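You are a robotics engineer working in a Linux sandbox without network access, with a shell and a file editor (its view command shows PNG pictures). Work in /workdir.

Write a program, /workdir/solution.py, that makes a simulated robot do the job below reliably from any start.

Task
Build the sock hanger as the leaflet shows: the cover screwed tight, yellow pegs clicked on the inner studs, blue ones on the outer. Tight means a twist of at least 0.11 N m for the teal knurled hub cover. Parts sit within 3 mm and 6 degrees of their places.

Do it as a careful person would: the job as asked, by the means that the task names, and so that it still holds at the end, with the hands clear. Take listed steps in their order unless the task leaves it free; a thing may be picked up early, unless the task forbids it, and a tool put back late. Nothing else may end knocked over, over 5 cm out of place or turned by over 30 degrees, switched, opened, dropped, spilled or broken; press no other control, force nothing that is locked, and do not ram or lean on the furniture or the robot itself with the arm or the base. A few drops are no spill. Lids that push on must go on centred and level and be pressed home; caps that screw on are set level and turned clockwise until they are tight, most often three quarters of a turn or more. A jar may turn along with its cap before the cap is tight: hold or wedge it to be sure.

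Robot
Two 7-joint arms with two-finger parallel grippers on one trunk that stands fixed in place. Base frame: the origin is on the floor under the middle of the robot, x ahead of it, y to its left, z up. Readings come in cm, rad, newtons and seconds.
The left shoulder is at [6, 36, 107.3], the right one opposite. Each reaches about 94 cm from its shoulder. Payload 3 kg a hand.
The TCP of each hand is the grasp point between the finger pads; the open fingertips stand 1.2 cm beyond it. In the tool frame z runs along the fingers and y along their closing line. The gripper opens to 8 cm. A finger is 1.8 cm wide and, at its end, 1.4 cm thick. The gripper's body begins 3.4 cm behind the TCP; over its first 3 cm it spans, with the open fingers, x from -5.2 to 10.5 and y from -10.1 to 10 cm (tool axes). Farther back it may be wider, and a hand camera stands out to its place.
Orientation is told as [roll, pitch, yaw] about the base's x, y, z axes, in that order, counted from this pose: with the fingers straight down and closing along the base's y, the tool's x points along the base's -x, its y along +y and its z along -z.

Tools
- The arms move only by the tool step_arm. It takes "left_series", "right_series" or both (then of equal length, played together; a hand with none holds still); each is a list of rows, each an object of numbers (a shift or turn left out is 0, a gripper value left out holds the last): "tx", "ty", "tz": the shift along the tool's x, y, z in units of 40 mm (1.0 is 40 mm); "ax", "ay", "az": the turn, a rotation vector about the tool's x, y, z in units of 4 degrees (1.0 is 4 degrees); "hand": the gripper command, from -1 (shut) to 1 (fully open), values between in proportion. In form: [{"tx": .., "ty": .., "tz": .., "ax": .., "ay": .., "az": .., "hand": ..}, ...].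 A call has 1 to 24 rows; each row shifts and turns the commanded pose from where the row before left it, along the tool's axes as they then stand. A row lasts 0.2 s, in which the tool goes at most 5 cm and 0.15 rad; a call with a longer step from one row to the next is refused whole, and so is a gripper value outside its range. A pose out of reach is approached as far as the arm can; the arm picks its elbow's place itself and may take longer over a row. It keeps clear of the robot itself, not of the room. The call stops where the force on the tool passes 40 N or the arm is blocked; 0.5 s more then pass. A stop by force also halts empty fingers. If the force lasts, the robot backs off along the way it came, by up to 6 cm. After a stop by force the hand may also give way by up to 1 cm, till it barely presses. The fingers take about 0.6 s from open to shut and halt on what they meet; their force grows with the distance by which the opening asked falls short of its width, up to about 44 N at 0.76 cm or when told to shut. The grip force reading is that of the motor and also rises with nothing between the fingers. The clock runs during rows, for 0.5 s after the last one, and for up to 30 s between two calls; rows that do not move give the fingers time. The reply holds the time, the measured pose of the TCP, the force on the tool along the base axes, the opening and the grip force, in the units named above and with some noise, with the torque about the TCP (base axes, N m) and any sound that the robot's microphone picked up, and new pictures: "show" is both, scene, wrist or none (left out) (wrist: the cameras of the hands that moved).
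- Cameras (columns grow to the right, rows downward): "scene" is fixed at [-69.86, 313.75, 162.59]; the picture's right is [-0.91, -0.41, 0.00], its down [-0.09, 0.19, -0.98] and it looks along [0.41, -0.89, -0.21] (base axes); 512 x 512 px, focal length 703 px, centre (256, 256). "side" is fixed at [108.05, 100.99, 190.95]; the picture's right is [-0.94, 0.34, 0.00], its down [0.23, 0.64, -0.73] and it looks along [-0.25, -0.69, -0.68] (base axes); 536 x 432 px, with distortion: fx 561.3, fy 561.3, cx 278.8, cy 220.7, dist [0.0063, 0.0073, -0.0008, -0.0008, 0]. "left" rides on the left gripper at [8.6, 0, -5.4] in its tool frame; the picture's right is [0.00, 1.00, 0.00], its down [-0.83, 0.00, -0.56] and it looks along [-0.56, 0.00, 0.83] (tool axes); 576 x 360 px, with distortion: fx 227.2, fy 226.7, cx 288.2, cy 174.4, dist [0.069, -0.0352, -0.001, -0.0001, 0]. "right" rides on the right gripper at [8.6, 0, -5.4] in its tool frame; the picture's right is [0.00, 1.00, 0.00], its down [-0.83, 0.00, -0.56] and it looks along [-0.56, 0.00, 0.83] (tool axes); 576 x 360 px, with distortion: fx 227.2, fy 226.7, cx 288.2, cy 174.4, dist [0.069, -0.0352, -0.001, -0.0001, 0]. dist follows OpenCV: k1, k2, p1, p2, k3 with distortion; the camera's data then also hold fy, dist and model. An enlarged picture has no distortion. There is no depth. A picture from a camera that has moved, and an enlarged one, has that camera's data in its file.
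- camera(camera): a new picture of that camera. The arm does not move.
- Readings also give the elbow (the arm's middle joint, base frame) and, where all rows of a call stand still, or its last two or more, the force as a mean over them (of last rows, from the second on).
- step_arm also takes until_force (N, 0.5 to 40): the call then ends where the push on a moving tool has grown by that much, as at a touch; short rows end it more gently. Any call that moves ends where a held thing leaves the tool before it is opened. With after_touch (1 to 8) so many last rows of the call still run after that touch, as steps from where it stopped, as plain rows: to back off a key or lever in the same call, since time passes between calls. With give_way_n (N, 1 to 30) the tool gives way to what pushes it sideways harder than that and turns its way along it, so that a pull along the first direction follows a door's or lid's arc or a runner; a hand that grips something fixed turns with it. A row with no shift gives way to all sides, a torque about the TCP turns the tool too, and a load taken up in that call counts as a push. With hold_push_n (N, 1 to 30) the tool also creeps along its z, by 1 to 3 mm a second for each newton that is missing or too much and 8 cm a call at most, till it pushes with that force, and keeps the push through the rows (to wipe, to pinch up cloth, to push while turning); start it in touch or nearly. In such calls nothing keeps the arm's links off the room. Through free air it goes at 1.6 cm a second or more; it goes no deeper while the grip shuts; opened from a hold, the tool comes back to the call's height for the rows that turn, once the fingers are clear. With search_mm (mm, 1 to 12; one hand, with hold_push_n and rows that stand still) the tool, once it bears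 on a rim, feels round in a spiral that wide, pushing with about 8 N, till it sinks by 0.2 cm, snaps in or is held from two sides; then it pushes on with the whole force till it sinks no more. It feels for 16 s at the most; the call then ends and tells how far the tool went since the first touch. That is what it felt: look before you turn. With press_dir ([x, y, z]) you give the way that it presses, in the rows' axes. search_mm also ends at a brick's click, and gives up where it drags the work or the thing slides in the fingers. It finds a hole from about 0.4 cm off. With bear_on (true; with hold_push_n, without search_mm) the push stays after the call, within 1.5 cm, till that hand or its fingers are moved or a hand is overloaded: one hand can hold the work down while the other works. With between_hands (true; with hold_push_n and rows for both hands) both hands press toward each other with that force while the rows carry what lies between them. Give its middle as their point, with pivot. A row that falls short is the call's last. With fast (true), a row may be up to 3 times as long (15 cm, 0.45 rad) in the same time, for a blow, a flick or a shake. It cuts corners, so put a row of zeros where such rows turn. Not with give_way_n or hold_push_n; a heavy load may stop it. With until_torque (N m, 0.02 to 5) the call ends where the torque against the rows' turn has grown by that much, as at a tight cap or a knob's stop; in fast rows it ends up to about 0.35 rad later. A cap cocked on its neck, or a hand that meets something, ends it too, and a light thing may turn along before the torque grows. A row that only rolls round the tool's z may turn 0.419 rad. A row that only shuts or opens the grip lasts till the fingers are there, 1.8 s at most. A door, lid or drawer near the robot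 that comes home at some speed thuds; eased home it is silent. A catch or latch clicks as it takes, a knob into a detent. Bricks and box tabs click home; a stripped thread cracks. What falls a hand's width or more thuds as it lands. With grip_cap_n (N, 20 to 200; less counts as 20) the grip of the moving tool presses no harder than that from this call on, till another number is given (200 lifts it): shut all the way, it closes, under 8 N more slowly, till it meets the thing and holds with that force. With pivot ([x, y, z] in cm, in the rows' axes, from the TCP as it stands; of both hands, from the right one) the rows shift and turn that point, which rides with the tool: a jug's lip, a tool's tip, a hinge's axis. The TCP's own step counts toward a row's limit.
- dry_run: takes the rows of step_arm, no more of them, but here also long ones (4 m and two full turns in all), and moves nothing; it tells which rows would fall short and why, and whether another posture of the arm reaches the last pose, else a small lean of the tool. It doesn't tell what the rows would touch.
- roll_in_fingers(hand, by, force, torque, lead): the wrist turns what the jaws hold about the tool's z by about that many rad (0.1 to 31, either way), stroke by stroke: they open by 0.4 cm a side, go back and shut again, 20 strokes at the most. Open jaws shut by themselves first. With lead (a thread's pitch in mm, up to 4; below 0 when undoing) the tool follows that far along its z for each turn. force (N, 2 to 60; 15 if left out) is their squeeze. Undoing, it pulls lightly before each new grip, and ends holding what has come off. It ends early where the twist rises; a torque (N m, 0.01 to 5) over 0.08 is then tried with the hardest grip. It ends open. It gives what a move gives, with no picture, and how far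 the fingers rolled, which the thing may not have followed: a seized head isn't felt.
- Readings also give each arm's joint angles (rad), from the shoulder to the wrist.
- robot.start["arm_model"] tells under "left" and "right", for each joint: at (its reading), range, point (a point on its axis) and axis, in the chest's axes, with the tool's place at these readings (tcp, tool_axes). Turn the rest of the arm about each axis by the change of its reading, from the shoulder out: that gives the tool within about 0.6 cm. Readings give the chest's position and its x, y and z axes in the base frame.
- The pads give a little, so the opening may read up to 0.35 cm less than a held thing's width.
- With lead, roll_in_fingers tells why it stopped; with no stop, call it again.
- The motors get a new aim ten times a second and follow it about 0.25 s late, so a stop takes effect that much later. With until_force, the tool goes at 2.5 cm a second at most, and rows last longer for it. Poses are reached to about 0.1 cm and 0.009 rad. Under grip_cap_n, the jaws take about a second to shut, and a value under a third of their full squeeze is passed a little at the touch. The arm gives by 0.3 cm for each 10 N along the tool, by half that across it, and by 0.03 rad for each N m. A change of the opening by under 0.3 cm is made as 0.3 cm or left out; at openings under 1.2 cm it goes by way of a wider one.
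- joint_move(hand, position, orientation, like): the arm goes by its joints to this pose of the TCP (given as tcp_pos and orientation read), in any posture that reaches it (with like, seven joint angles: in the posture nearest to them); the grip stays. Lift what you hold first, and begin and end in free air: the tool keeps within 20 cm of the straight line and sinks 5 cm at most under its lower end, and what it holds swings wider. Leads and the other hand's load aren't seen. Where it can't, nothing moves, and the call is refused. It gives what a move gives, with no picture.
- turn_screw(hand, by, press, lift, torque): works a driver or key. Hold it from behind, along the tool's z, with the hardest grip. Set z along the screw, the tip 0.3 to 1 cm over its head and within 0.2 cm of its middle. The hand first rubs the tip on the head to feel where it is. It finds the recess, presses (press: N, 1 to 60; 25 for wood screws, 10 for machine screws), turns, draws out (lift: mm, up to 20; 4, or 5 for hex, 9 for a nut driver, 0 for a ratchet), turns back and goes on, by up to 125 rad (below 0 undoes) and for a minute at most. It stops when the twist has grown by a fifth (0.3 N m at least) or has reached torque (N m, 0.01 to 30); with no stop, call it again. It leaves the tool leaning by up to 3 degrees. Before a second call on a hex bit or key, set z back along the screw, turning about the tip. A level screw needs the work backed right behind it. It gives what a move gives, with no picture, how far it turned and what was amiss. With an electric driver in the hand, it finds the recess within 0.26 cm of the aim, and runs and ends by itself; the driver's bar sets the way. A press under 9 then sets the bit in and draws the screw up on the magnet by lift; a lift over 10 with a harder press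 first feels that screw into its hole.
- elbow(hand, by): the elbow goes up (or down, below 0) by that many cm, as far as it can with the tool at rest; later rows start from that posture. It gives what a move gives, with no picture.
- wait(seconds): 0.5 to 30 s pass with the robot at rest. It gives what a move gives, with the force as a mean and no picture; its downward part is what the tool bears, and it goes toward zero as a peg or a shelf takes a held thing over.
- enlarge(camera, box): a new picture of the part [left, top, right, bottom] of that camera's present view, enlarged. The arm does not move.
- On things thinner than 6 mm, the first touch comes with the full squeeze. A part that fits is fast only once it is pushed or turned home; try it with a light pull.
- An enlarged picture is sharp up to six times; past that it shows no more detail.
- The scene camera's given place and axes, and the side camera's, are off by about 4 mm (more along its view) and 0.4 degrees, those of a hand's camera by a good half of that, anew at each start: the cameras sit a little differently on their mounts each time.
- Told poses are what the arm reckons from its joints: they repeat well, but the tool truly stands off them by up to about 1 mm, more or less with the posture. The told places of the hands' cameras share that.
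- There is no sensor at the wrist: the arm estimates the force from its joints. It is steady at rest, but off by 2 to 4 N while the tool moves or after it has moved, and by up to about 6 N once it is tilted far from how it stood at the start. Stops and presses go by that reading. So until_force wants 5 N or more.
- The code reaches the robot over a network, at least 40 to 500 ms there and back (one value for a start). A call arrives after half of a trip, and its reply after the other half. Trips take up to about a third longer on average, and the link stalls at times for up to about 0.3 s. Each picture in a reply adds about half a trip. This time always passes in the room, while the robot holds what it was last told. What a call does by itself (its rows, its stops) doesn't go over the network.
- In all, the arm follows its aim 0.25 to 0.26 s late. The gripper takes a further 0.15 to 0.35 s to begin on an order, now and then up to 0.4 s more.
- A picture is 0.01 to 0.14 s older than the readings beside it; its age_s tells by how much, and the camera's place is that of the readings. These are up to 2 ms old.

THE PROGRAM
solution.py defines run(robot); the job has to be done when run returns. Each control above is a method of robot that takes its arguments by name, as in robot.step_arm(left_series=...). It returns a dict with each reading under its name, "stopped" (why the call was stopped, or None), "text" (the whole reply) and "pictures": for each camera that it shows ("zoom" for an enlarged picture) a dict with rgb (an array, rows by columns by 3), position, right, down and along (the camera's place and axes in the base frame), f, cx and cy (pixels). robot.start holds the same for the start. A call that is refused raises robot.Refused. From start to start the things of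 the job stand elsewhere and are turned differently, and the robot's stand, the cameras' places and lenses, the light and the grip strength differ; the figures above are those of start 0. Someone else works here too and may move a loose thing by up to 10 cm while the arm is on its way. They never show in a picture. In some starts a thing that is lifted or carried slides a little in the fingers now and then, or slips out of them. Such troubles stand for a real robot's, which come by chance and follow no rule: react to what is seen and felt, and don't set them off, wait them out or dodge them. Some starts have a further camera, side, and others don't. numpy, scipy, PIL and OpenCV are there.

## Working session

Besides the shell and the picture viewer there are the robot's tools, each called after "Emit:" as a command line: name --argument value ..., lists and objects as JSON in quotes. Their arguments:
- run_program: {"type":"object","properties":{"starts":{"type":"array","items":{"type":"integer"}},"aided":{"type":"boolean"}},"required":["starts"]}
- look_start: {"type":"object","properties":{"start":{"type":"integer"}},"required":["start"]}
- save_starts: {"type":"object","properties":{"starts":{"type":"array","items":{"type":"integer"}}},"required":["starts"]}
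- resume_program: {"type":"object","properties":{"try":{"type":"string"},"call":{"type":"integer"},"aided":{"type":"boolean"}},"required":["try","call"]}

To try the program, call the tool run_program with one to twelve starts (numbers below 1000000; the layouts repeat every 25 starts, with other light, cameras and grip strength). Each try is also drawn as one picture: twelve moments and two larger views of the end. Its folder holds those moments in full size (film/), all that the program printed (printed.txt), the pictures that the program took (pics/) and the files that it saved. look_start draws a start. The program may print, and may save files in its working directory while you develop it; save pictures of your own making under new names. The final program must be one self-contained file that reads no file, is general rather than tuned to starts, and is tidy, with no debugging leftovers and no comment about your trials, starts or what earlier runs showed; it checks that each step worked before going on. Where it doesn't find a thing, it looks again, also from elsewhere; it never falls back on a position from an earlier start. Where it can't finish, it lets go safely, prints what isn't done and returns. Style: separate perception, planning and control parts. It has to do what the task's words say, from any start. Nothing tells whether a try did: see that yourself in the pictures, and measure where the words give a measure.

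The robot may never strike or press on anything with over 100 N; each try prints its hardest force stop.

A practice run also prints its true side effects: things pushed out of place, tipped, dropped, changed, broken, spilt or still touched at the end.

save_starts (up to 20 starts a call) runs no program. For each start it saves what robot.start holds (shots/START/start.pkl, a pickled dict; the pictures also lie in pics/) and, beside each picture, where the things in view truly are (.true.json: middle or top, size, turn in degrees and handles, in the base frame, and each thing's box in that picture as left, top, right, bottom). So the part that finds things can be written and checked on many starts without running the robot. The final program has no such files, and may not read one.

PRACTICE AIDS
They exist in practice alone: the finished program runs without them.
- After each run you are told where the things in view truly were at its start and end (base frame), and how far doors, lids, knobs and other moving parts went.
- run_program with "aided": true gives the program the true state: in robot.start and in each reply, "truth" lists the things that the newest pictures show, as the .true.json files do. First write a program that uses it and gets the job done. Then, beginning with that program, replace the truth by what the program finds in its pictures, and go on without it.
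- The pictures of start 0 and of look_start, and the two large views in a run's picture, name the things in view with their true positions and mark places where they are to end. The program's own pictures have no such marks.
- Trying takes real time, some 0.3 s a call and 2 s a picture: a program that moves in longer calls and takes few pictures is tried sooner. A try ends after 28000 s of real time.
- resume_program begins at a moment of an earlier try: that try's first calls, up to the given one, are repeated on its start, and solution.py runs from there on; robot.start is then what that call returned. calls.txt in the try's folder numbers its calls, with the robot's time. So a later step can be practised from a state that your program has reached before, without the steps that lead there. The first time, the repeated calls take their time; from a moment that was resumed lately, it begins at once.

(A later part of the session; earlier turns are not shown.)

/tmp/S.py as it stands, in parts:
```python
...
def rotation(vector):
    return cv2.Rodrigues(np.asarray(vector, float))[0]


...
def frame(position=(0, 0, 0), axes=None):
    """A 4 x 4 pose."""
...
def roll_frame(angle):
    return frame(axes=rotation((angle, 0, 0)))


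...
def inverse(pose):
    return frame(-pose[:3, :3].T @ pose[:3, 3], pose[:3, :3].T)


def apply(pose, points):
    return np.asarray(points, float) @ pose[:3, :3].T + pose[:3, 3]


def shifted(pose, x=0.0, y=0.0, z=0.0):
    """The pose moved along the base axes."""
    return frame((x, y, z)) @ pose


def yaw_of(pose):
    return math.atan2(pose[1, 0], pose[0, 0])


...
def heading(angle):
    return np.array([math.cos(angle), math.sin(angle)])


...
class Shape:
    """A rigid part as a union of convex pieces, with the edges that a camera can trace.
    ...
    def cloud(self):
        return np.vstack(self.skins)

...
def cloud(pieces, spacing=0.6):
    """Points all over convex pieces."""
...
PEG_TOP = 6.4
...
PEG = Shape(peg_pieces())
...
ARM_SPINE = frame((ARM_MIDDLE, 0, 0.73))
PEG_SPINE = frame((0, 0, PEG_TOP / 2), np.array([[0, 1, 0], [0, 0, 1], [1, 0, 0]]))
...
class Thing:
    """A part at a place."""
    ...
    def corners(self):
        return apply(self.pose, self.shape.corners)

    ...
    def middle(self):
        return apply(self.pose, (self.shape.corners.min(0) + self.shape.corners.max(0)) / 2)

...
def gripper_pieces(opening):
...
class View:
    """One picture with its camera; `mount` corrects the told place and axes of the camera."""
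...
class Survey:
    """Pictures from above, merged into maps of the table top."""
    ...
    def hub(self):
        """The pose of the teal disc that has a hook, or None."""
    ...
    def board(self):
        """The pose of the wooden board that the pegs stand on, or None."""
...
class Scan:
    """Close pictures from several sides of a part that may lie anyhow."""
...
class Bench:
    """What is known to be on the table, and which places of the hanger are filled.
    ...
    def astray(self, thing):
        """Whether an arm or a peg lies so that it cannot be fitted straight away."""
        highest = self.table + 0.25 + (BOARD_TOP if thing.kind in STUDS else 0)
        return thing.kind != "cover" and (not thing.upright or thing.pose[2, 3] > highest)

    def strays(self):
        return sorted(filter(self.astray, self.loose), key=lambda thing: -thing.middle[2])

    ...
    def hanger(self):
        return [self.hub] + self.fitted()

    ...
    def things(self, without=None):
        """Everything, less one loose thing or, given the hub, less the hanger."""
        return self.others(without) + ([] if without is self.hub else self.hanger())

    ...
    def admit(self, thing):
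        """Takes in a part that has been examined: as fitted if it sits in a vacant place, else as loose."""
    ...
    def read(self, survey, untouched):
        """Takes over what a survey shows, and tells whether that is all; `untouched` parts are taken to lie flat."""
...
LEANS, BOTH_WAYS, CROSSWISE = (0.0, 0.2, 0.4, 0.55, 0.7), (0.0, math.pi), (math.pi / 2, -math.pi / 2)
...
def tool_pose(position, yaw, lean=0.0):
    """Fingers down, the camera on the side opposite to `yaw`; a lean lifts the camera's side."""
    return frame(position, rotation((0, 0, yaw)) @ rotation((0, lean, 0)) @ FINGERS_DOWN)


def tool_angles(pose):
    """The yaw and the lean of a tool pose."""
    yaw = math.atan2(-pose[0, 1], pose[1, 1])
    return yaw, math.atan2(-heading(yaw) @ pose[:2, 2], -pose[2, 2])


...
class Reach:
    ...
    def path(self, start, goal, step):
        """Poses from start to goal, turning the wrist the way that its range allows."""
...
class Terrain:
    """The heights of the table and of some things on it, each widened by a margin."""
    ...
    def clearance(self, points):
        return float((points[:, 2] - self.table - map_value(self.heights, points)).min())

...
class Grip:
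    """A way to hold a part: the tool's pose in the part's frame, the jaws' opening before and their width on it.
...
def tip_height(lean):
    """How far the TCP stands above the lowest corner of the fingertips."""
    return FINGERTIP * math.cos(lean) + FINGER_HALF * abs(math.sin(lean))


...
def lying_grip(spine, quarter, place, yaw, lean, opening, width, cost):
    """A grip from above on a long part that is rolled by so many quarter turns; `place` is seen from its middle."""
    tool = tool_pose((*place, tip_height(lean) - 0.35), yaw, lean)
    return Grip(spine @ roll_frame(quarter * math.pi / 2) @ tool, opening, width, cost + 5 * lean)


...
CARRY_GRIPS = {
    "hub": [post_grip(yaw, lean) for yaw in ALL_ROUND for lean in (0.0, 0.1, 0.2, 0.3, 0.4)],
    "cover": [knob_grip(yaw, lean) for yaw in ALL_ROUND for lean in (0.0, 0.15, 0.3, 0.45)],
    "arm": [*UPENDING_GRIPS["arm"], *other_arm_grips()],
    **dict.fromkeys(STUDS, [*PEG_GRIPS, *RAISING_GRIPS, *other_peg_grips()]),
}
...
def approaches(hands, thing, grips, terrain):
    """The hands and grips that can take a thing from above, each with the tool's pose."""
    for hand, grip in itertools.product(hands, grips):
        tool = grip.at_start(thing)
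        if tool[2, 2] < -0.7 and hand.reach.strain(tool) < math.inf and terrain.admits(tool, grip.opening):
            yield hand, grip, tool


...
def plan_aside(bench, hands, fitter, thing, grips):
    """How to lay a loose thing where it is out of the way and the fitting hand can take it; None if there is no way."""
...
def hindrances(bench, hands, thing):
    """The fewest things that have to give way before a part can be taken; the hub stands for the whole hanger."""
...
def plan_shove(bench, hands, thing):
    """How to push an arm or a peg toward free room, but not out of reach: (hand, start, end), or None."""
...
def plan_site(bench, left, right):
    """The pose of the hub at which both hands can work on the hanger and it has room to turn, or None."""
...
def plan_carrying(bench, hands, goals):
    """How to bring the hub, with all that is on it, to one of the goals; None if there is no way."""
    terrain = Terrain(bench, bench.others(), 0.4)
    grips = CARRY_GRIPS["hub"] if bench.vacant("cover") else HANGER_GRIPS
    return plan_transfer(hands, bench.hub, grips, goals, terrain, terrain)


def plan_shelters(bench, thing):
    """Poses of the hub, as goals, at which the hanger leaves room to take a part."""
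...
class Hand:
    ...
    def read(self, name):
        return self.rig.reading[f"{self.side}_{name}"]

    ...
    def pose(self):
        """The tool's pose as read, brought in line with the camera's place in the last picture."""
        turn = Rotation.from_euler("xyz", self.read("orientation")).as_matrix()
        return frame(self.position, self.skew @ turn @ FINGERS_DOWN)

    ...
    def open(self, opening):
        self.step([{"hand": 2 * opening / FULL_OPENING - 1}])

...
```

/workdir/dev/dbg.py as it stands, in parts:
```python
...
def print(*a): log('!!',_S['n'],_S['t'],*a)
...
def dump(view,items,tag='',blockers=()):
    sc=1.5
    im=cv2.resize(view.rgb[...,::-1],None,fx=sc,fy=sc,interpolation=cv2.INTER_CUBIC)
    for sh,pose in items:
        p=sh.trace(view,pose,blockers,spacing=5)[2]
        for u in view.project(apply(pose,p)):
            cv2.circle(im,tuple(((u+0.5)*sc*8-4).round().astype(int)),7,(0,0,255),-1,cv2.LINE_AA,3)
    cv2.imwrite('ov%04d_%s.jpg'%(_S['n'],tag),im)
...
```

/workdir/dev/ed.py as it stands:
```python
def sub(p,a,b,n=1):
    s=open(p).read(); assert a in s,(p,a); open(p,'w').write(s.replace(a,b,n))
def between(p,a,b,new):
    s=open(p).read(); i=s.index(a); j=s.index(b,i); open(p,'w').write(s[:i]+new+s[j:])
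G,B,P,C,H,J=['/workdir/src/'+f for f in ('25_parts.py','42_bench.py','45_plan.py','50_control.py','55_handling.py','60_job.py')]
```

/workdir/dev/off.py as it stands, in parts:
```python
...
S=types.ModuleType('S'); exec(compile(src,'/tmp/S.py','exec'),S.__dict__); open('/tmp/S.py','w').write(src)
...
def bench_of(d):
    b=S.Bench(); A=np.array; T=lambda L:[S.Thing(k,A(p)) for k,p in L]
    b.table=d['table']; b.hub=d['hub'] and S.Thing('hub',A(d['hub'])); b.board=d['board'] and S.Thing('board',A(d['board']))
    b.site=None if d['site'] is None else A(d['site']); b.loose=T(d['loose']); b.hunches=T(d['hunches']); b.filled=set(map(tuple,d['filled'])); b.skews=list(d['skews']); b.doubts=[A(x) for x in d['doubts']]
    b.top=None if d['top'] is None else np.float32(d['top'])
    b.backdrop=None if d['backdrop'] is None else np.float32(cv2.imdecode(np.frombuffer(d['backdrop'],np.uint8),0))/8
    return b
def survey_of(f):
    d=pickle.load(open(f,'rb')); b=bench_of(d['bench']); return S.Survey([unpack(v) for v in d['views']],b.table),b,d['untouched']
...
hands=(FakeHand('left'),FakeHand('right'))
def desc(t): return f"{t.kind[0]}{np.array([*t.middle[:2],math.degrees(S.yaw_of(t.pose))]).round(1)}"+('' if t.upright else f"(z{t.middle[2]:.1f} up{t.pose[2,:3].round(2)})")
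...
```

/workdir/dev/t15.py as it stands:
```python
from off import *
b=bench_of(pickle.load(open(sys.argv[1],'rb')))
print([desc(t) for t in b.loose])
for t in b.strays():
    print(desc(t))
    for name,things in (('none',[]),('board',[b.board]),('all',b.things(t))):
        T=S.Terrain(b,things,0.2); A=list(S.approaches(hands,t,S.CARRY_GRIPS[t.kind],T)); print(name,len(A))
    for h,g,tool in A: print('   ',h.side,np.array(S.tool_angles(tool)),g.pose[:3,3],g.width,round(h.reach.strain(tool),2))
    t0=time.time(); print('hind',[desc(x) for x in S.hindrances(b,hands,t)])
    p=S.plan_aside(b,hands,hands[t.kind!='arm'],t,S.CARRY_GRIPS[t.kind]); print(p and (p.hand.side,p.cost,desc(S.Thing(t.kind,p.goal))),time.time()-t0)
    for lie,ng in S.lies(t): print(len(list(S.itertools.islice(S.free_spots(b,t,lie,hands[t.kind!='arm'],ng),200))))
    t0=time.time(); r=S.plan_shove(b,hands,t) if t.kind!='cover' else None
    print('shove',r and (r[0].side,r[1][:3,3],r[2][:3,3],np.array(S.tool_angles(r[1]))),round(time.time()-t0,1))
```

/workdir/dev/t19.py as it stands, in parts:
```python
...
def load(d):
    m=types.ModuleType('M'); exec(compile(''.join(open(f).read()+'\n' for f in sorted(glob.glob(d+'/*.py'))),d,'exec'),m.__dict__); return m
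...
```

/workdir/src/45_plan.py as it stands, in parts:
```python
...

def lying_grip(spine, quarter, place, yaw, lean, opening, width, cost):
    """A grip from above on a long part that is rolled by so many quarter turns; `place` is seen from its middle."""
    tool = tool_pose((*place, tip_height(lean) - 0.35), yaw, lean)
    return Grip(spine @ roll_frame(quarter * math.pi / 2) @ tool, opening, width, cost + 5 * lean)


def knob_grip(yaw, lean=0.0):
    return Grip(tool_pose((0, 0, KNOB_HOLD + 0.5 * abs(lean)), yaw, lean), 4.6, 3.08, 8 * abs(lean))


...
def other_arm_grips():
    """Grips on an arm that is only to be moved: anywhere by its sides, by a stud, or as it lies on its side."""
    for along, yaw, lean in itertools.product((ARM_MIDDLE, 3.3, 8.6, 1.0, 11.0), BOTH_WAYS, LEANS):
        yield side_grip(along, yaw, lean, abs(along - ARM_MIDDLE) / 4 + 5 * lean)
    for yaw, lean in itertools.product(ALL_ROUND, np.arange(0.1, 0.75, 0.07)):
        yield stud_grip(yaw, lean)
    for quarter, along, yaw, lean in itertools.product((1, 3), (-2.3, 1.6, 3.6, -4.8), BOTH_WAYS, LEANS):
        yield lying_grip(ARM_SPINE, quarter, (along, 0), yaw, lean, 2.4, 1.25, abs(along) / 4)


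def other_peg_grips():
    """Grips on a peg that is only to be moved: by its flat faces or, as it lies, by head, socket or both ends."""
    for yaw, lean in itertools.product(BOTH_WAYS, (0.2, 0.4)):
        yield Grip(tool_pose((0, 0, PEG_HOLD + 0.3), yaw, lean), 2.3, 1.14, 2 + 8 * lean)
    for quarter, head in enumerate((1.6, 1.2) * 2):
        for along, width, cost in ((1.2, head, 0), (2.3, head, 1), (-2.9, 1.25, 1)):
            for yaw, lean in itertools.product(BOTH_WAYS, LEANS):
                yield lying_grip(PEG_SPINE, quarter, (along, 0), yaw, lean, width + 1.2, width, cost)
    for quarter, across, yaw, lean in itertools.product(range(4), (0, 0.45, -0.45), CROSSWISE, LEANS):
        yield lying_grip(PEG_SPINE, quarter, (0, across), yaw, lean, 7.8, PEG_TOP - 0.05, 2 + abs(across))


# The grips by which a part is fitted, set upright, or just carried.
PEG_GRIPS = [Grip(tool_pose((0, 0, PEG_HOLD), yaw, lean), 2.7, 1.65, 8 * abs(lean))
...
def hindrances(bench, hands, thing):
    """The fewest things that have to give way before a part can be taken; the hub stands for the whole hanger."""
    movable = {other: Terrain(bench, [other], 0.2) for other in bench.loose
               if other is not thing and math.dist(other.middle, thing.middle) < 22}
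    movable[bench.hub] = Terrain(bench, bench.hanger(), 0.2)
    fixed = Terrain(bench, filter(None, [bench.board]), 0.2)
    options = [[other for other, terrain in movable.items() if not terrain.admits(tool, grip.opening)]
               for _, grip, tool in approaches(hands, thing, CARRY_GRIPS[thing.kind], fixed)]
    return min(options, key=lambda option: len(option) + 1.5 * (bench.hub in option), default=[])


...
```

View /workdir/m0.png

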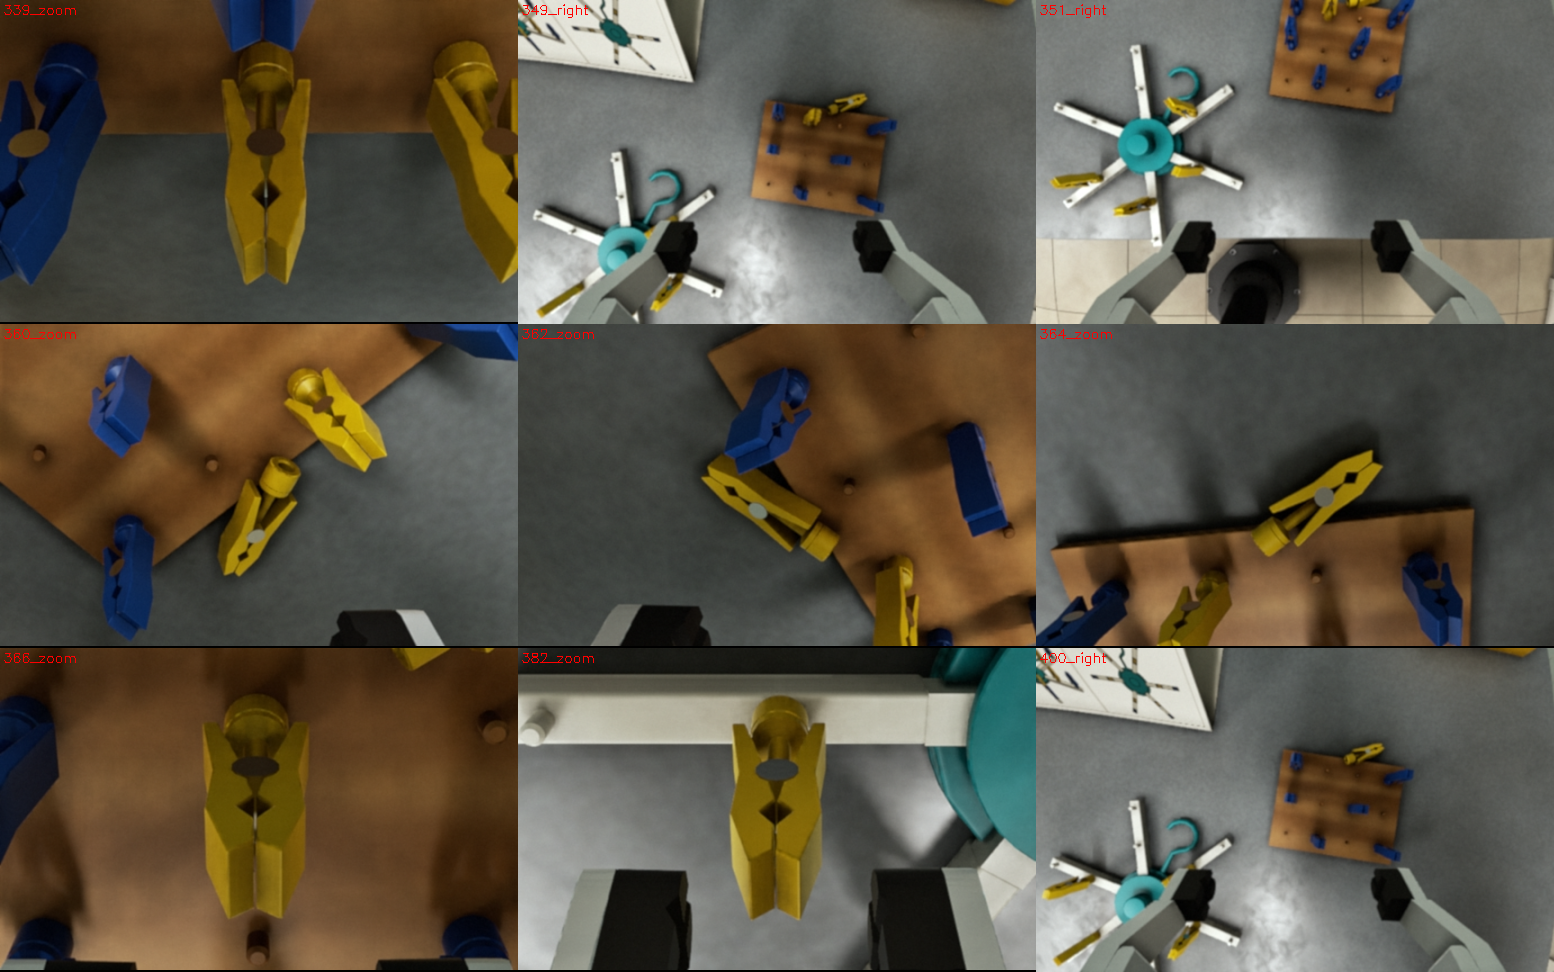

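```bash
cd /workdir; cat runs/028_start504/pics/360_zoom.json; echo; cat runs/028_start504/pics/400_right.json; echo; cat > dev/t20.py <<'EOF'
from off import *
import json
def view_of(path):
    d=json.load(open(path+'.json')); d=d.get('camera',d) if isinstance(d.get('camera'),dict) else d
    d['rgb']=cv2.imread(path+'.png')[...,::-1]
    v=S.View(d); v.tool=v.told@S.inverse(S.CAMERA_IN_TOOL); v.blockers=[(S.Shape(screens=S.gripper_pieces(8.0)),v.tool)]; return v
if __name__=='__main__':
    P='/workdir/runs/028_start504/pics/'
    b=S.Bench(); b.table=74.0
    sv=S.Survey([view_of(P+n) for n in ('385_right','387_right','390_left','393_left','400_right','402_right','404_right')],b.table)
    b.filled={('arm',k) for k in range(6)}|{('cover',0)}|{('yellow',k) for k in range(6)}
    b.read(sv,False); b.site=b.hub.pose
    print(b.filled,[desc(t) for t in b.loose],[desc(t) for t in b.hunches])
    h=b.hunches[0]; known=[t for t in b.things() if t not in b.hunches]
    fit=S.Scan([view_of(P+n) for n in ('360_zoom','362_zoom','364_zoom')],h,known,b.table).fit(); print(fit.support)
    b.hunches=[]; b.admit(S.Thing('yellow',fit.pose))
    L=lambda ts:[(t.kind,t.pose.tolist()) for t in ts]
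    pickle.dump(dict(table=b.table,hub=b.hub.pose.tolist(),board=b.board.pose.tolist(),site=b.site.tolist(),loose=L(b.loose),hunches=[],filled=sorted(b.filled),skews=list(b.skews),doubts=[],top=b.top.tolist(),backdrop=cv2.imencode('.png',np.uint8(b.backdrop*8))[1].tobytes()),open('/workdir/runs/028_start504/bench0400.pkl','wb'))
EOF
cd dev; python t20.py && python t15.py ../runs/028_start504/bench0400.pkl
```

```text
{"position": [78.45, -25.34, 95.27], "right": [0.794, 0.608, 0.0044], "down": [0.5471, -0.7175, 0.4311], "along": [0.2653, -0.3399, -0.9023], "f": 581.9, "cx": 155.2, "cy": 140.9, "age_s": 0.104}
{"position": [81.84, -20.87, 108.11], "right": [0.0004, -1.0, 0.0058], "down": [-1.0, -0.0005, -0.0059], "along": [0.0059, -0.0058, -1.0], "f": 227.2, "cx": 288.2, "cy": 174.4, "fy": 226.7, "dist": [0.069, -0.0352, -0.001, -0.0001, 0], "model": "radial", "age_s": 0.09}
{('arm', 0), ('yellow', 0), ('cover', 0), ('arm', 3), ('arm', 2), ('yellow', 2), ('arm', 5), ('yellow', 5), ('arm', 4), ('yellow', 4), ('arm', 1), ('yellow', 3)} ['b[ 86.  -36.   81.1]', 'b[ 75.2 -34.3  81.1]', 'b[ 81.4 -30.2  81.1]', 'b[ 76.7 -24.4  81.1]', 'b[ 88.3 -21.2  81.1]', 'b[ 82.9 -20.3  81.1]'] ['y[ 90.1 -31.8   0. ]', 'y[ 91.5 -35.2   0. ]']
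0.5661391019821167
['b[ 86.  -36.   81.1]', 'b[ 75.2 -34.3  81.1]', 'b[ 81.4 -30.2  81.1]', 'b[ 76.7 -24.4  81.1]', 'b[ 88.3 -21.2  81.1]', 'b[ 82.9 -20.3  81.1]', 'y[ 90.5 -32.   21.8](z75.6 up[-0.15  0.97 -0.17])']
y[ 90.5 -32.   21.8](z75.6 up[-0.15  0.97 -0.17])
none 7
board 7
all 0
hind ['b[ 86.  -36.   81.1]']
None 0.03273892402648926
200
200
shove None 3.6
```

```bash
cd /workdir/dev; cat > t21.py <<'EOF'
from off import *
b=bench_of(pickle.load(open(sys.argv[1],'rb')))
t=b.strays()[0]
for dz in (0,-0.2,-0.4,-0.55):
  for dx in (0,0.1,0.3):
    u=S.Thing(t.kind,S.shifted(t.pose,x=dx,z=dz)); b.loose[-1]=u
    T=S.Terrain(b,[b.board],0.2); A=list(S.approaches(hands,u,S.CARRY_GRIPS[u.kind],T))
    print(dz,dx,len(A),[desc(x) for x in S.hindrances(b,hands,u)],[(np.array(S.tool_angles(tool)).round(2).tolist(),g.width) for h,g,tool in A][:8])
b.loose[-1]=t
for o in b.loose[:-1]:
    p=S.plan_aside(b,hands,hands[1],o,S.CARRY_GRIPS[o.kind]); print(desc(o),p and (p.hand.side,p.cost,desc(S.Thing(o.kind,p.goal))))
print(b.board.pose[:3,3], t.corners[:,2].min())
EOF
python t21.py ../runs/028_start504/bench0400.pkl
```

```text
0 0 7 ['b[ 86.  -36.   81.1]'] [([-2.79, 0.56], 6.3500000000000005), ([-2.79, 0.71], 6.3500000000000005), ([-2.79, 0.56], 6.3500000000000005), ([-2.79, 0.71], 6.3500000000000005), ([-2.79, 0.41], 6.3500000000000005), ([-2.79, 0.56], 6.3500000000000005), ([-2.79, 0.71], 6.3500000000000005)]
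0 0.1 7 ['b[ 86.  -36.   81.1]'] [([-2.79, 0.56], 6.3500000000000005), ([-2.79, 0.71], 6.3500000000000005), ([-2.79, 0.56], 6.3500000000000005), ([-2.79, 0.71], 6.3500000000000005), ([-2.79, 0.41], 6.3500000000000005), ([-2.79, 0.56], 6.3500000000000005), ([-2.79, 0.71], 6.3500000000000005)]
0 0.3 6 ['b[ 86.  -36.   81.1]'] [([-2.79, 0.56], 6.3500000000000005), ([-2.79, 0.71], 6.3500000000000005), ([-2.79, 0.56], 6.3500000000000005), ([-2.79, 0.71], 6.3500000000000005), ([-2.79, 0.56], 6.3500000000000005), ([-2.79, 0.71], 6.3500000000000005)]
-0.2 0 6 ['b[ 86.  -36.   81.1]'] [([-2.79, 0.56], 6.3500000000000005), ([-2.79, 0.71], 6.3500000000000005), ([-2.79, 0.56], 6.3500000000000005), ([-2.79, 0.41], 6.3500000000000005), ([-2.79, 0.56], 6.3500000000000005), ([-2.79, 0.71], 6.3500000000000005)]
-0.2 0.1 6 ['b[ 86.  -36.   81.1]'] [([-2.79, 0.56], 6.3500000000000005), ([-2.79, 0.71], 6.3500000000000005), ([-2.79, 0.56], 6.3500000000000005), ([-2.79, 0.41], 6.3500000000000005), ([-2.79, 0.56], 6.3500000000000005), ([-2.79, 0.71], 6.3500000000000005)]
-0.2 0.3 4 ['b[ 86.  -36.   81.1]'] [([-2.79, 0.56], 6.3500000000000005), ([-2.79, 0.56], 6.3500000000000005), ([-2.79, 0.56], 6.3500000000000005), ([-2.79, 0.71], 6.3500000000000005)]
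-0.4 0 0 [] []
-0.4 0.1 0 [] []
-0.4 0.3 0 [] []
-0.55 0 0 [] []
-0.55 0.1 0 [] []
-0.55 0.3 0 [] []
b[ 86.  -36.   81.1] ('right', np.float64(2.3301451510520916), 'b[ 80. -42.  90.]')
b[ 75.2 -34.3  81.1] ('right', np.float64(0.6128202577842717), 'b[ 71. -33.  90.]')
b[ 81.4 -30.2  81.1] ('right', np.float64(1.2104395899184766), 'b[ 71. -30.  90.]')
b[ 76.7 -24.4  81.1] ('right', np.float64(0.7361690333930171), 'b[ 71. -24.  90.]')
b[ 88.3 -21.2  81.1] ('right', np.float64(4.213487899357926), 'b[ 80. -15.  90.]')
b[ 82.9 -20.3  81.1] ('right', np.float64(1.4561310163141705), 'b[ 80. -15.  90.]')
[ 81.75 -27.75  74.  ] 74.46182928879176
```

```bash
cd /workdir; cat dev/slip.py; ls dev/e*.py; cat dev/e12.py; cat dev/mk.sh; ls runs/02[3-7]*/survey*.pkl | wc -l
```

```text
# ---- practice-only drop injector ----
import random as _random
_rng=_random.Random()
DROP={'arm':0.0,'cover':0.0,'yellow':0.0,'blue':0.0}; _D={'armed':False,'left':99,'seeded':False}
_travel=Handler.travel
def _drop_travel(self,hand,goal,opening=None):
    if not _D['seeded']:
        _D['seeded']=True; _rng.seed(int(hand.lens['rgb'].sum()))
    _D['armed']=bool(hand.load) and _D['left']>0 and _rng.random()<DROP.get(hand.load.thing.kind,0) and hand
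    try: return _travel(self,hand,goal,opening)
    finally: _D['armed']=False
Handler.travel=_drop_travel
_step=Hand.step
def _drop_step(self,rows,**o):
    if _D['armed'] is self and len(rows)>4:
        _D['armed']=False; _D['left']-=1
        k=_rng.randrange(1,len(rows)-2); rows=[dict(r) for r in rows[:k+3]]
        rows[k]['hand']=2*(self.width+1.2)/8-1
        _step(self,rows,**o); log('  DROP',_S['n'],self.load.thing.kind,'row',k,self.position)
        _step(self,[{'hand':-1}]); self.rig.reading['stopped']='dropped'
        return False
    return _step(self,rows,**o)
Hand.step=_drop_step
dev/e1.py
dev/e10.py
dev/e11.py
dev/e12.py
dev/e2.py
dev/e3.py
dev/e4.py
dev/e5.py
dev/e6.py
dev/e7.py
dev/e8.py
dev/e9.py
dev/ed.py
DROP.update(arm=0.12,cover=0.3,yellow=0.3,blue=0.3); _D['left']=5
#!/bin/bash
# mk.sh experiment.py : build solution.py from src + dbg + experiment
cd /workdir; cat src/*.py dev/dbg.py "$@" > solution.py; python3 -m py_compile solution.py
301
```

```bash
cd /workdir/dev; cat > t22.py <<'EOF'
"""one bench per layout, from recorded first surveys"""
from off import *
import re
out={}
for d in sorted(glob.glob('/workdir/runs/02[3-7]_start*')):
    k=int(d.split('start')[1])%25; fs=sorted(glob.glob(d+'/survey*.pkl'))
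    if k in out or len(fs)<2: continue
    sv,b,u=survey_of(fs[1])
    if not u: continue
    b.read(sv,u); b.site=S.plan_site(b,hands[0].reach,hands[1].reach)
    L=lambda ts:[(t.kind,t.pose.tolist()) for t in ts]
    out[k]=dict(table=b.table,hub=b.hub.pose.tolist(),board=b.board.pose.tolist(),site=b.site.tolist(),loose=L(b.loose),hunches=[],filled=[],skews=list(b.skews),doubts=[],top=b.top.tolist(),backdrop=cv2.imencode('.png',np.uint8(b.backdrop*8))[1].tobytes())
    print(k,len(b.loose),b.board.pose[:2,3],max(t.middle[0] for t in b.loose if t.kind in S.STUDS).round(1),flush=True)
pickle.dump(out,open('/workdir/dev/layouts.pkl','wb'))
EOF
time python t22.py
```

```text
6 19 [ 78.29 -32.93] 84.8
7 19 [ 78.15 -25.11] 83.9
8 19 [ 81.88 -31.3 ] 87.4
9 19 [ 79.35 -24.68] 86.5
10 19 [ 78.17 -34.34] 84.5
11 19 [ 80.7  -25.88] 89.3
12 19 [ 77.6  -17.18] 83.6
13 19 [ 77.16 -28.57] 83.3
14 19 [ 80.13 -25.92] 87.8
15 19 [ 77.8  -32.66] 84.8
3 19 [ 79.49 -22.26] 87.3
5 19 [ 79.64 -22.02] 88.6
16 19 [ 78.21 -33.44] 85.2
17 19 [ 78.55 -22.07] 85.2
18 19 [ 77.71 -19.87] 84.8
19 19 [ 79.07 -33.01] 84.6
20 19 [ 78.   -21.42] 84.6
21 19 [ 80.22 -19.91] 85.9
22 19 [ 77.95 -18.63] 83.6
23 19 [ 78.86 -19.04] 85.2
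24 19 [ 80.34 -24.45] 88.2
0 19 [ 79.16 -31.76] 87.5
1 19 [ 79.9  -19.43] 85.4
2 19 [ 79.06 -32.  ] 84.6
4 19 [ 82.08 -27.96] 88.7
real	1m23.384s
user	1m20.975s
sys	0m3.175s
```

```bash
cd /workdir/dev; cat > t23.py <<'EOF'
"""offline coverage: random stray pegs near the board; does the chain of remedies get them upright?"""
from off import *
LAY=pickle.load(open('/workdir/dev/layouts.pkl','rb'))
PTS=S.apply(S.inverse(S.PEG_SPINE),np.vstack([S.cloud([p],0.3) for p in S.PEG.pieces]))
def settle(b,kind,xy,yaw,quarter,without=None):
    T=S.Terrain(b,b.things(without),0.0); best=None
    for pitch in np.arange(-0.5,0.51,0.03):
        for roll in (0,-0.15,0.15,-0.3,0.3):
            sp=S.frame((*xy,b.table),S.rotation((0,0,yaw))@S.rotation((0,pitch,0))@S.rotation((roll+quarter*math.pi/2,0,0)))
            h=-T.clearance(S.apply(sp,PTS))
            if best is None or h<best[0]-0.01 or (h<best[0]+0.01 and abs(pitch)+abs(roll)<best[2]): best=(h,sp,abs(pitch)+abs(roll))
    if best[0]>2.6: return None
    return S.Thing(kind,S.shifted(best[1],z=best[0])@S.inverse(S.PEG_SPINE))
def scene(seed):
    rng=np.random.default_rng(seed)
    while True:
        k=int(rng.integers(25)); b=bench_of(LAY[k]); b.hub.pose=b.site
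        b.filled={('arm',i) for i in range(6)}|{('cover',0)}
        pegs=sorted([t for t in b.loose if t.kind in S.STUDS],key=lambda t:(t.kind=='blue',t.middle[0]+rng.normal()))
        n=int(rng.choice([0,1,2,3,4,4,5,5,6,7,8,9,10,10,11,11]))
        for i,t in enumerate(pegs[:n]): b.filled.add((t.kind,i%6))
        b.loose=pegs[n+1:]; p=pegs[n]
        a=rng.uniform(0,2*math.pi); xy=p.middle[:2]+rng.uniform(2,6.5)*S.heading(a)
        t=settle(b,p.kind,xy,a+rng.normal()*0.7+math.pi*(rng.random()<0.25),int(rng.choice([0,2,0,2,0,2,1,3])))
        if t: b.loose.append(t); return k,b,t
def aside(b,t,acts):
    p=S.plan_aside(b,hands,hands[1],t,S.CARRY_GRIPS[t.kind])
    if p: t.pose=p.goal; acts.append('aside-'+t.kind[0]+('' if t.upright else '(lying)'))
    return bool(p)
def make_room(b,t,acts):
    others=S.hindrances(b,hands,t)
    if any(aside(b,o,acts) for o in others if o is not b.hub): return True
    if b.hub in others:
        p=S.plan_carrying(b,hands,S.plan_shelters(b,t))
        if p: b.hub.pose=p.goal; acts.append('shelter'); return True
    return False
def shove(b,t,acts):
    p=S.plan_shove(b,hands,t)
    if not p: return False
    way=(p[2]-p[1])[:2,3]; way*=(np.linalg.norm(way)-1.2)/np.linalg.norm(way); sp=t.pose@S.PEG_SPINE
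    u=settle(b,t.kind,sp[:2,3]+way,S.yaw_of(sp),round(math.atan2(sp[2,1],sp[2,2])/(math.pi/2)),t)
    if u: t.pose=u.pose
    acts.append('shove%.1f'%np.linalg.norm(way)); return True
def trial(seed):
    k,b,t=scene(seed); d0=desc(t); acts=[]; rem=[shove,make_room]; t0=time.time(); n=len(b.loose)-1
    while len(acts)<14 and b.astray(t):
        if aside(b,t,acts): continue
        rem.reverse()
        if not any(r(b,t,acts) for r in rem): break
    return seed,not b.astray(t),k,n,d0,acts,desc(t) if b.astray(t) else '',round(time.time()-t0,1)
if __name__=='__main__':
    import multiprocessing as mp
    seeds=range(int(sys.argv[1]),int(sys.argv[2])) if len(sys.argv)==3 else map(int,sys.argv[2:])
    cv2.setNumThreads(1); R=[]
    with mp.Pool(2) as pool:
        for r in pool.imap(trial,seeds):
            R.append(r)
            if not r[1] or len(r[5])>4 or len(sys.argv)!=3: print(*r,flush=True)
    print('ok',sum(r[1] for r in R),'of',len(R),'acts',np.mean([len(r[5]) for r in R]).round(2),'shoved',sum(any('shove' in a for a in r[5]) for r in R),'max time',max(r[-1] for r in R))
EOF
export OMP_NUM_THREADS=1 OPENBLAS_NUM_THREADS=1; time timeout 560 python t23.py 0 120
```

```text
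2 True 20 7 y[  81.9  -23.2 -123. ](z75.8 up[ 1.    0.   -0.07]) ['aside-b', 'shove1.0', 'aside-y', 'shove2.0', 'aside-b', 'aside-y(lying)', 'aside-y']  7.6
8 True 1 7 y[  82.3  -16.  -153.5](z75.6 up[ 0.    1.   -0.01]) ['aside-b', 'aside-b', 'aside-b', 'aside-y(lying)', 'aside-y']  3.2
20 True 22 7 y[ 85.4 -15.  172.7](z75.6 up[-0.99 -0.   -0.16]) ['aside-y', 'aside-b', 'aside-b', 'aside-y(lying)', 'aside-y']  4.7
25 True 12 9 y[  78.7  -27.3 -118.8](z75.5 up[-0.15 -0.99 -0.07]) ['aside-y', 'shove3.5', 'aside-b', 'aside-y(lying)', 'aside-y']  1.1
29 True 23 11 y[ 75.6 -15.9 -83.3](z75.6 up[ 1.    0.   -0.07]) ['aside-b', 'shove3.5', 'aside-y', 'aside-b', 'aside-b', 'aside-y(lying)', 'aside-y']  7.9
32 False 21 9 y[  83.4  -19.4 -102.6](z75.3 up[ 0.   -1.   -0.01]) [] y[  83.4  -19.4 -102.6](z75.3 up[ 0.   -1.   -0.01]) 1.9
33 True 21 6 y[  84.5  -15.6 -133.8](z75.7 up[ 0.29  0.95 -0.13]) ['aside-b', 'aside-b', 'aside-b', 'aside-y(lying)', 'aside-y']  4.1
36 True 9 9 y[  81.5  -23.5 -145.2](z75.6 up[ 0.    1.   -0.01]) ['aside-y', 'aside-y', 'aside-b', 'aside-y(lying)', 'aside-y']  6.0
48 True 3 6 y[  83.5  -19.9 -170.6](z76.0 up[-1.   -0.    0.02]) ['aside-b', 'shove1.0', 'aside-b', 'aside-y(lying)', 'aside-y']  4.0
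54 True 7 8 y[ 81.  -27.8 155.4](z75.5 up[ 0.    1.   -0.01]) ['aside-y', 'aside-b', 'aside-b', 'aside-y(lying)', 'aside-y']  6.3
61 False 20 7 y[  86.   -25.7 -152.5](z75.3 up[ 0.29 -0.94 -0.19]) [] y[  86.   -25.7 -152.5](z75.3 up[ 0.29 -0.94 -0.19]) 3.1
73 False 20 6 y[ 85.1 -22.9 123.7](z75.7 up[ 0.15  0.98 -0.16]) [] y[ 85.1 -22.9 123.7](z75.7 up[ 0.15  0.98 -0.16]) 4.0
75 True 21 10 y[ 76.  -20.1  78.2](z75.6 up[ 1.   0.  -0.1]) ['aside-y', 'shove1.0', 'aside-b', 'aside-y(lying)', 'aside-y']  5.8
101 True 7 0 b[  89.3  -16.2 -148.2](z74.7 up[ 0.   -1.   -0.01]) ['shove3.5', 'shove3.5', 'shove3.5', 'shove3.5', 'shove3.5', 'shove3.5', 'aside-b(lying)', 'aside-b']  1.1
112 True 4 10 y[ 79.6 -25.9 101.4](z75.8 up[ 1.    0.   -0.07]) ['aside-y', 'shove1.0', 'aside-b', 'shove3.5', 'aside-y', 'shove2.0', 'aside-b', 'aside-y(lying)', 'aside-y']  6.9
113 True 7 10 y[ 74.7 -25.2  83.6](z75.5 up[ 0.    1.   -0.01]) ['aside-y', 'aside-b', 'aside-b', 'aside-y(lying)', 'aside-y']  4.3
ok 117 of 120 acts 2.48 shoved 10 max time 7.9
real	1m24.353s
user	2m45.940s
sys	0m0.278s
```

```bash
cd /workdir/dev; cat > t24.py <<'EOF'
from t23 import *
ims=[]
for seed in map(int,sys.argv[1:]):
    k,b,t=scene(seed); print('==',seed,desc(t),[desc(x) for x in b.loose[:-1]],'board',desc(b.board))
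    for name,things in (('none',[]),('board',[b.board]),('all',b.things(t))):
        T=S.Terrain(b,things,0.2); A=list(S.approaches(hands,t,S.CARRY_GRIPS[t.kind],T)); print(' ',name,len(A),end='')
    H=S.hindrances(b,hands,t); print(' hind',[desc(x) for x in H],[bool(S.plan_aside(b,hands,hands[1],o,S.CARRY_GRIPS[o.kind])) for o in H if o is not b.hub])
    T=S.Terrain(b,b.things(),0); im=cv2.applyColorMap(np.uint8(np.clip(np.sqrt(T.heights)*90,0,255)),cv2.COLORMAP_VIRIDIS)[::-1,::-1]
    c=((t.middle[:2]-S.MAP_CORNER)/S.MAP_CELL).astype(int); r,cc=319-c[0],619-c[1]; im=np.pad(im,((70,70),(70,70),(0,0)))[r:r+140,cc:cc+140]
    im=cv2.resize(im,None,fx=2.5,fy=2.5,interpolation=0); cv2.putText(im,str(seed),(5,15),0,0.5,(255,255,255)); ims.append(im)
while len(ims)%4: ims.append(ims[0]*0)
cv2.imwrite('/workdir/m0.png',np.vstack([np.hstack(ims[k:k+4]) for k in range(0,len(ims),4)]))
EOF
python t24.py 32 61 73 101
```

```text
== 32 y[  83.4  -19.4 -102.6](z75.3 up[ 0.   -1.   -0.01]) ['y[ 80.4 -27.4  91.1]', 'y[ 85.8 -22.3  91.1]', 'y[ 85.7 -17.3  91.1]', 'b[ 74.7 -17.5  91.1]', 'b[ 74.9 -27.5  91.1]', 'b[ 80.3 -22.4  91.1]', 'b[ 80.1 -12.4  91.1]', 'b[ 85.6 -12.3  91.1]', 'b[ 85.9 -27.3  91.1]'] board b[ 80.2 -19.9  91.1]
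  none 14  board 0  all 0 hind [] []
== 61 y[  86.   -25.7 -152.5](z75.3 up[ 0.29 -0.94 -0.19]) ['y[ 83.8 -19.8  81.2]', 'b[ 71.4 -28.   81.2]', 'b[ 72.9 -18.1  81.2]', 'b[ 77.6 -23.9  81.2]', 'b[ 79.1 -14.   81.2]', 'b[ 82.3 -29.7  81.2]', 'b[ 84.6 -14.8  81.2]'] board b[ 78.  -21.4  81.2]
  none 0  board 0  all 0 hind [] []
== 73 y[ 85.1 -22.9 123.7](z75.7 up[ 0.15  0.98 -0.16]) ['b[ 71.4 -28.   81.2]', 'b[ 72.9 -18.1  81.2]', 'b[ 77.6 -23.9  81.2]', 'b[ 79.1 -14.   81.2]', 'b[ 84.6 -14.8  81.2]', 'b[ 82.3 -29.7  81.2]'] board b[ 78.  -21.4  81.2]
  none 0  board 0  all 0 hind [] []
== 101 b[  89.3  -16.2 -148.2](z74.7 up[ 0.   -1.   -0.01]) [] board b[ 78.2 -25.1  92.1]
  none 0  board 0  all 0 hind [] []
```

View /workdir/m0.png

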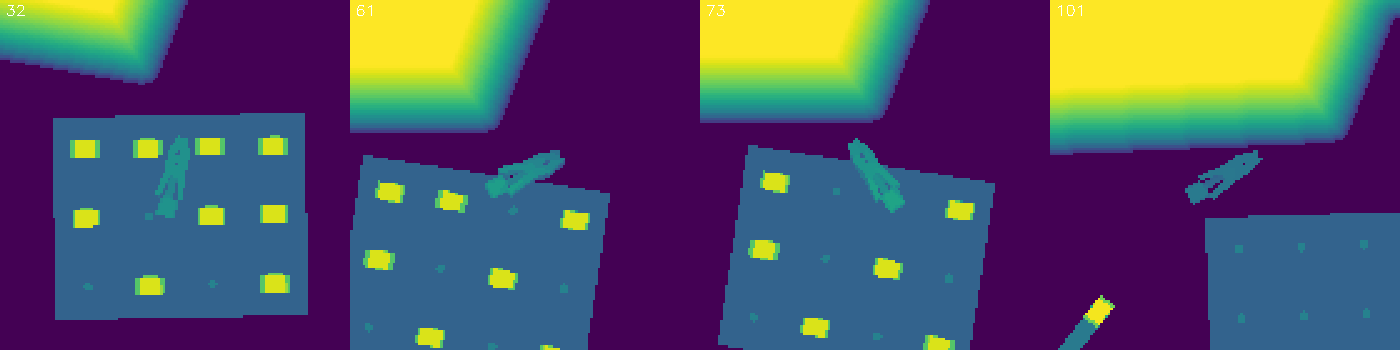

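```bash
cd /workdir; cat > /tmp/e.py <<'EOF'
import sys; sys.path.insert(0,'/workdir/dev')
from ed import *
between(P,'def lying_grip(','def knob_grip','''def lying_grips(spine, quarter, place, yaws, opening, width, cost):
    """Grips from above on a long part that is rolled by so many quarter turns; `place` is seen from its middle."""
    for yaw, lean, lift in itertools.product(yaws, LEANS, (0.0, 0.25, 0.45)):
        tool = tool_pose((*place, tip_height(lean) - 0.35 + lift), yaw, lean)
        yield Grip(spine @ roll_frame(quarter * math.pi / 2) @ tool, opening, width, cost + 5 * lean + 10 * lift)


''')
sub(P,'''    for quarter, along, yaw, lean in itertools.product((1, 3), (-2.3, 1.6, 3.6, -4.8), BOTH_WAYS, LEANS):
        yield lying_grip(ARM_SPINE, quarter, (along, 0), yaw, lean, 2.4, 1.25, abs(along) / 4)
''','''    for quarter, along in itertools.product((1, 3), (-2.3, 1.6, 3.6, -4.8)):
        yield from lying_grips(ARM_SPINE, quarter, (along, 0), BOTH_WAYS, 2.4, 1.25, abs(along) / 4)
''')
between(P,'    for quarter, head in enumerate((1.6, 1.2) * 2):','# The grips by which','''    places = ((1.2, 1.6, 0), (2.3, 1.6, 1), (0.2, 1.6, 1.5), (-1.6, 1.95, 2), (-2.9, 1.25, 1))
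    for quarter, (along, width, cost) in itertools.product(range(4), places):
        width = 1.2 if quarter % 2 else width
        yield from lying_grips(PEG_SPINE, quarter, (along, 0), BOTH_WAYS, width + 1.2, width, cost)
    for quarter, across in itertools.product(range(4), (0, 0.45, -0.45)):
        yield from lying_grips(PEG_SPINE, quarter, (0, across), CROSSWISE, 7.8, PEG_TOP - 0.05, 2 + abs(across))


''')
sub(P,'''"""Grips on a peg that is only to be moved: by its flat faces or, as it lies, by head, socket or both ends."""''','''"""Grips on a peg that is only to be moved: by its flat faces or, as it lies, anywhere along it or by its ends."""''')
sub(P,'''    return min(options, key=lambda option: len(option) + 1.5 * (bench.hub in option), default=[])
''','''    around = sorted((other for other in bench.loose if 0 < math.dist(other.middle, thing.middle) < 11),
                    key=lambda other: math.dist(other.middle, thing.middle))
    return min(options, key=lambda option: len(option) + 1.5 * (bench.hub in option), default=around)
''')
sub(P,'''    """The fewest things that have to give way before a part can be taken; the hub stands for the whole hanger."""
''','''    """The fewest things that have to give way before a part can be taken; the hub stands for the whole hanger.

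    If no grip will do at all, they are the loose things around it, so that it can be pushed elsewhere.
    """
''')
EOF
python /tmp/e.py; cd dev; export OMP_NUM_THREADS=1 OPENBLAS_NUM_THREADS=1; python t23.py - 32 61 73 101; python t21.py ../runs/028_start504/bench0400.pkl | cut -c1-150 | head -12;  time timeout 500 python t23.py 120 480 | cut -c1-260 | grep -vE "True.*\]  [0-9]\.[0-9]$"
```

```text
32 True 21 9 y[  83.4  -19.4 -102.6](z75.3 up[ 0.   -1.   -0.01]) ['aside-y', 'aside-y', 'aside-b', 'aside-b', 'aside-y(lying)', 'aside-y']  6.5
61 True 20 7 y[  86.   -25.7 -152.5](z75.3 up[ 0.29 -0.94 -0.19]) ['aside-y', 'aside-b', 'aside-y(lying)', 'aside-y']  5.1
73 True 20 6 y[ 85.1 -22.9 123.7](z75.7 up[ 0.15  0.98 -0.16]) ['aside-b', 'shove2.0', 'aside-b', 'aside-y(lying)', 'aside-y']  2.6
101 True 7 0 b[  89.3  -16.2 -148.2](z74.7 up[ 0.   -1.   -0.01]) ['shove3.5', 'shove3.5', 'shove3.5', 'shove3.5', 'shove3.5', 'shove3.5', 'aside-b(lying)', 'aside-b']  2.0
ok 4 of 4 acts 5.75 shoved 2 max time 6.5
0 0 21 ['b[ 86.  -36.   81.1]'] [([-2.79, 0.56], 6.3500000000000005), ([-2.79, 0.56], 6.3500000000000005), ([-2.79, 0.56], 6.3500000000000005), ([-2.7
0 0.1 21 ['b[ 86.  -36.   81.1]'] [([-2.79, 0.56], 6.3500000000000005), ([-2.79, 0.56], 6.3500000000000005), ([-2.79, 0.56], 6.3500000000000005), ([-2
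0 0.3 18 ['b[ 86.  -36.   81.1]'] [([-2.79, 0.56], 6.3500000000000005), ([-2.79, 0.56], 6.3500000000000005), ([-2.79, 0.56], 6.3500000000000005), ([-2
-0.2 0 20 ['b[ 86.  -36.   81.1]'] [([-2.79, 0.56], 6.3500000000000005), ([-2.79, 0.56], 6.3500000000000005), ([-2.79, 0.56], 6.3500000000000005), ([-
-0.2 0.1 20 ['b[ 86.  -36.   81.1]'] [([-2.79, 0.56], 6.3500000000000005), ([-2.79, 0.56], 6.3500000000000005), ([-2.79, 0.56], 6.3500000000000005), (
-0.2 0.3 16 ['b[ 86.  -36.   81.1]'] [([-2.79, 0.56], 6.3500000000000005), ([-2.79, 0.56], 6.3500000000000005), ([-2.79, 0.56], 6.3500000000000005), (
-0.4 0 14 ['b[ 86.  -36.   81.1]'] [([-2.79, 0.56], 6.3500000000000005), ([-2.79, 0.56], 6.3500000000000005), ([-2.79, 0.71], 6.3500000000000005), ([-
-0.4 0.1 14 ['b[ 86.  -36.   81.1]'] [([-2.79, 0.56], 6.3500000000000005), ([-2.79, 0.56], 6.3500000000000005), ([-2.79, 0.71], 6.3500000000000005), (
-0.4 0.3 12 ['b[ 86.  -36.   81.1]'] [([-2.79, 0.56], 6.3500000000000005), ([-2.79, 0.56], 6.3500000000000005), ([-2.79, 0.71], 6.3500000000000005), (
-0.55 0 7 ['b[ 86.  -36.   81.1]'] [([-2.79, 0.56], 6.3500000000000005), ([-2.79, 0.71], 6.3500000000000005), ([-2.79, 0.56], 6.3500000000000005), ([-
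-0.55 0.1 7 ['b[ 86.  -36.   81.1]'] [([-2.79, 0.56], 6.3500000000000005), ([-2.79, 0.71], 6.3500000000000005), ([-2.79, 0.56], 6.3500000000000005), (
-0.55 0.3 6 ['b[ 86.  -36.   81.1]'] [([-2.79, 0.56], 6.3500000000000005), ([-2.79, 0.71], 6.3500000000000005), ([-2.79, 0.56], 6.3500000000000005), (
139 False 11 6 y[  89.5  -25.3 -165.3](z75.7 up[-0.99 -0.   -0.16]) ['shove1.0'] y[  89.2  -26.3 -165.3](z75.7 up[-0.99  0.   -0.16]) 6.7
176 False 5 0 b[ 93.1 -20.    5.2](z74.7 up[ 0.   -1.   -0.01]) [] b[ 93.1 -20.    5.2](z74.7 up[ 0.   -1.   -0.01]) 3.8
221 False 8 6 y[ 88.2 -29.7   8.2](z75.9 up[-0.29  0.95 -0.1 ]) ['aside-b', 'shove1.0', 'aside-b', 'aside-b', 'aside-b', 'aside-b', 'aside-b', 'aside-b', 'aside-b', 'aside-b', 'aside-b', 'aside-b', 'aside-b', 'aside-b'] y[ 87.4 -29.    4.7](z76.2 up[-0.15  0.9
261 False 11 7 y[ 87.8 -34.2 -96.7](z75.3 up[-0.29 -0.94 -0.16]) ['aside-y'] y[ 87.8 -34.2 -96.7](z75.3 up[-0.29 -0.94 -0.16]) 4.2
ok 356 of 360 acts 2.32 shoved 29 max time 26.2
real	5m1.796s
user	9m57.269s
sys	0m0.583s
```

```bash
cd /workdir/dev; python t24.py 139 176 221 261
```

```text
== 139 y[  89.5  -25.3 -165.3](z75.7 up[-0.99 -0.   -0.16]) ['b[ 74.7 -26.6 121.3]', 'b[ 76.8 -19.5 121.3]', 'b[ 79.9 -35.1 121.3]', 'b[ 81.5 -16.6 121.3]', 'b[ 82.  -28.  121.3]', 'b[ 89.3 -29.4 121.3]'] board b[ 80.7 -25.9 121.3]
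  none 30  board 29  all 0 hind ['b[ 89.3 -29.4 121.3]'] [False]
== 176 b[ 93.1 -20.    5.2](z74.7 up[ 0.   -1.   -0.01]) [] board b[ 79.6 -22.  128.5]
  none 0  board 0  all 0 hind [] []
== 221 y[ 88.2 -29.7   8.2](z75.9 up[-0.29  0.95 -0.1 ]) ['b[ 76.4 -38.8  90.1]', 'b[ 76.4 -28.8  90.1]', 'b[ 81.9 -33.8  90.1]', 'b[ 81.9 -23.8  90.1]', 'b[ 87.4 -38.8  90.1]', 'b[ 87.4 -23.8  90.1]'] board b[ 81.9 -31.3  90.1]
  none 33  board 24  all 0 hind ['b[ 87.4 -38.8  90.1]', 'b[ 87.4 -23.8  90.1]'] [True, True]
== 261 y[ 87.8 -34.2 -96.7](z75.3 up[-0.29 -0.94 -0.16]) ['y[ 86.7 -25.2 121.3]', 'b[ 74.7 -26.6 121.3]', 'b[ 76.8 -19.5 121.3]', 'b[ 79.9 -35.1 121.3]', 'b[ 82.  -28.  121.3]', 'b[ 81.5 -16.6 121.3]', 'b[ 89.3 -29.4 121.3]'] board b[ 80.7 -25.9 121.3]
  none 45  board 27  all 0 hind ['y[ 86.7 -25.2 121.3]', 'b[ 89.3 -29.4 121.3]'] [True, False]
```

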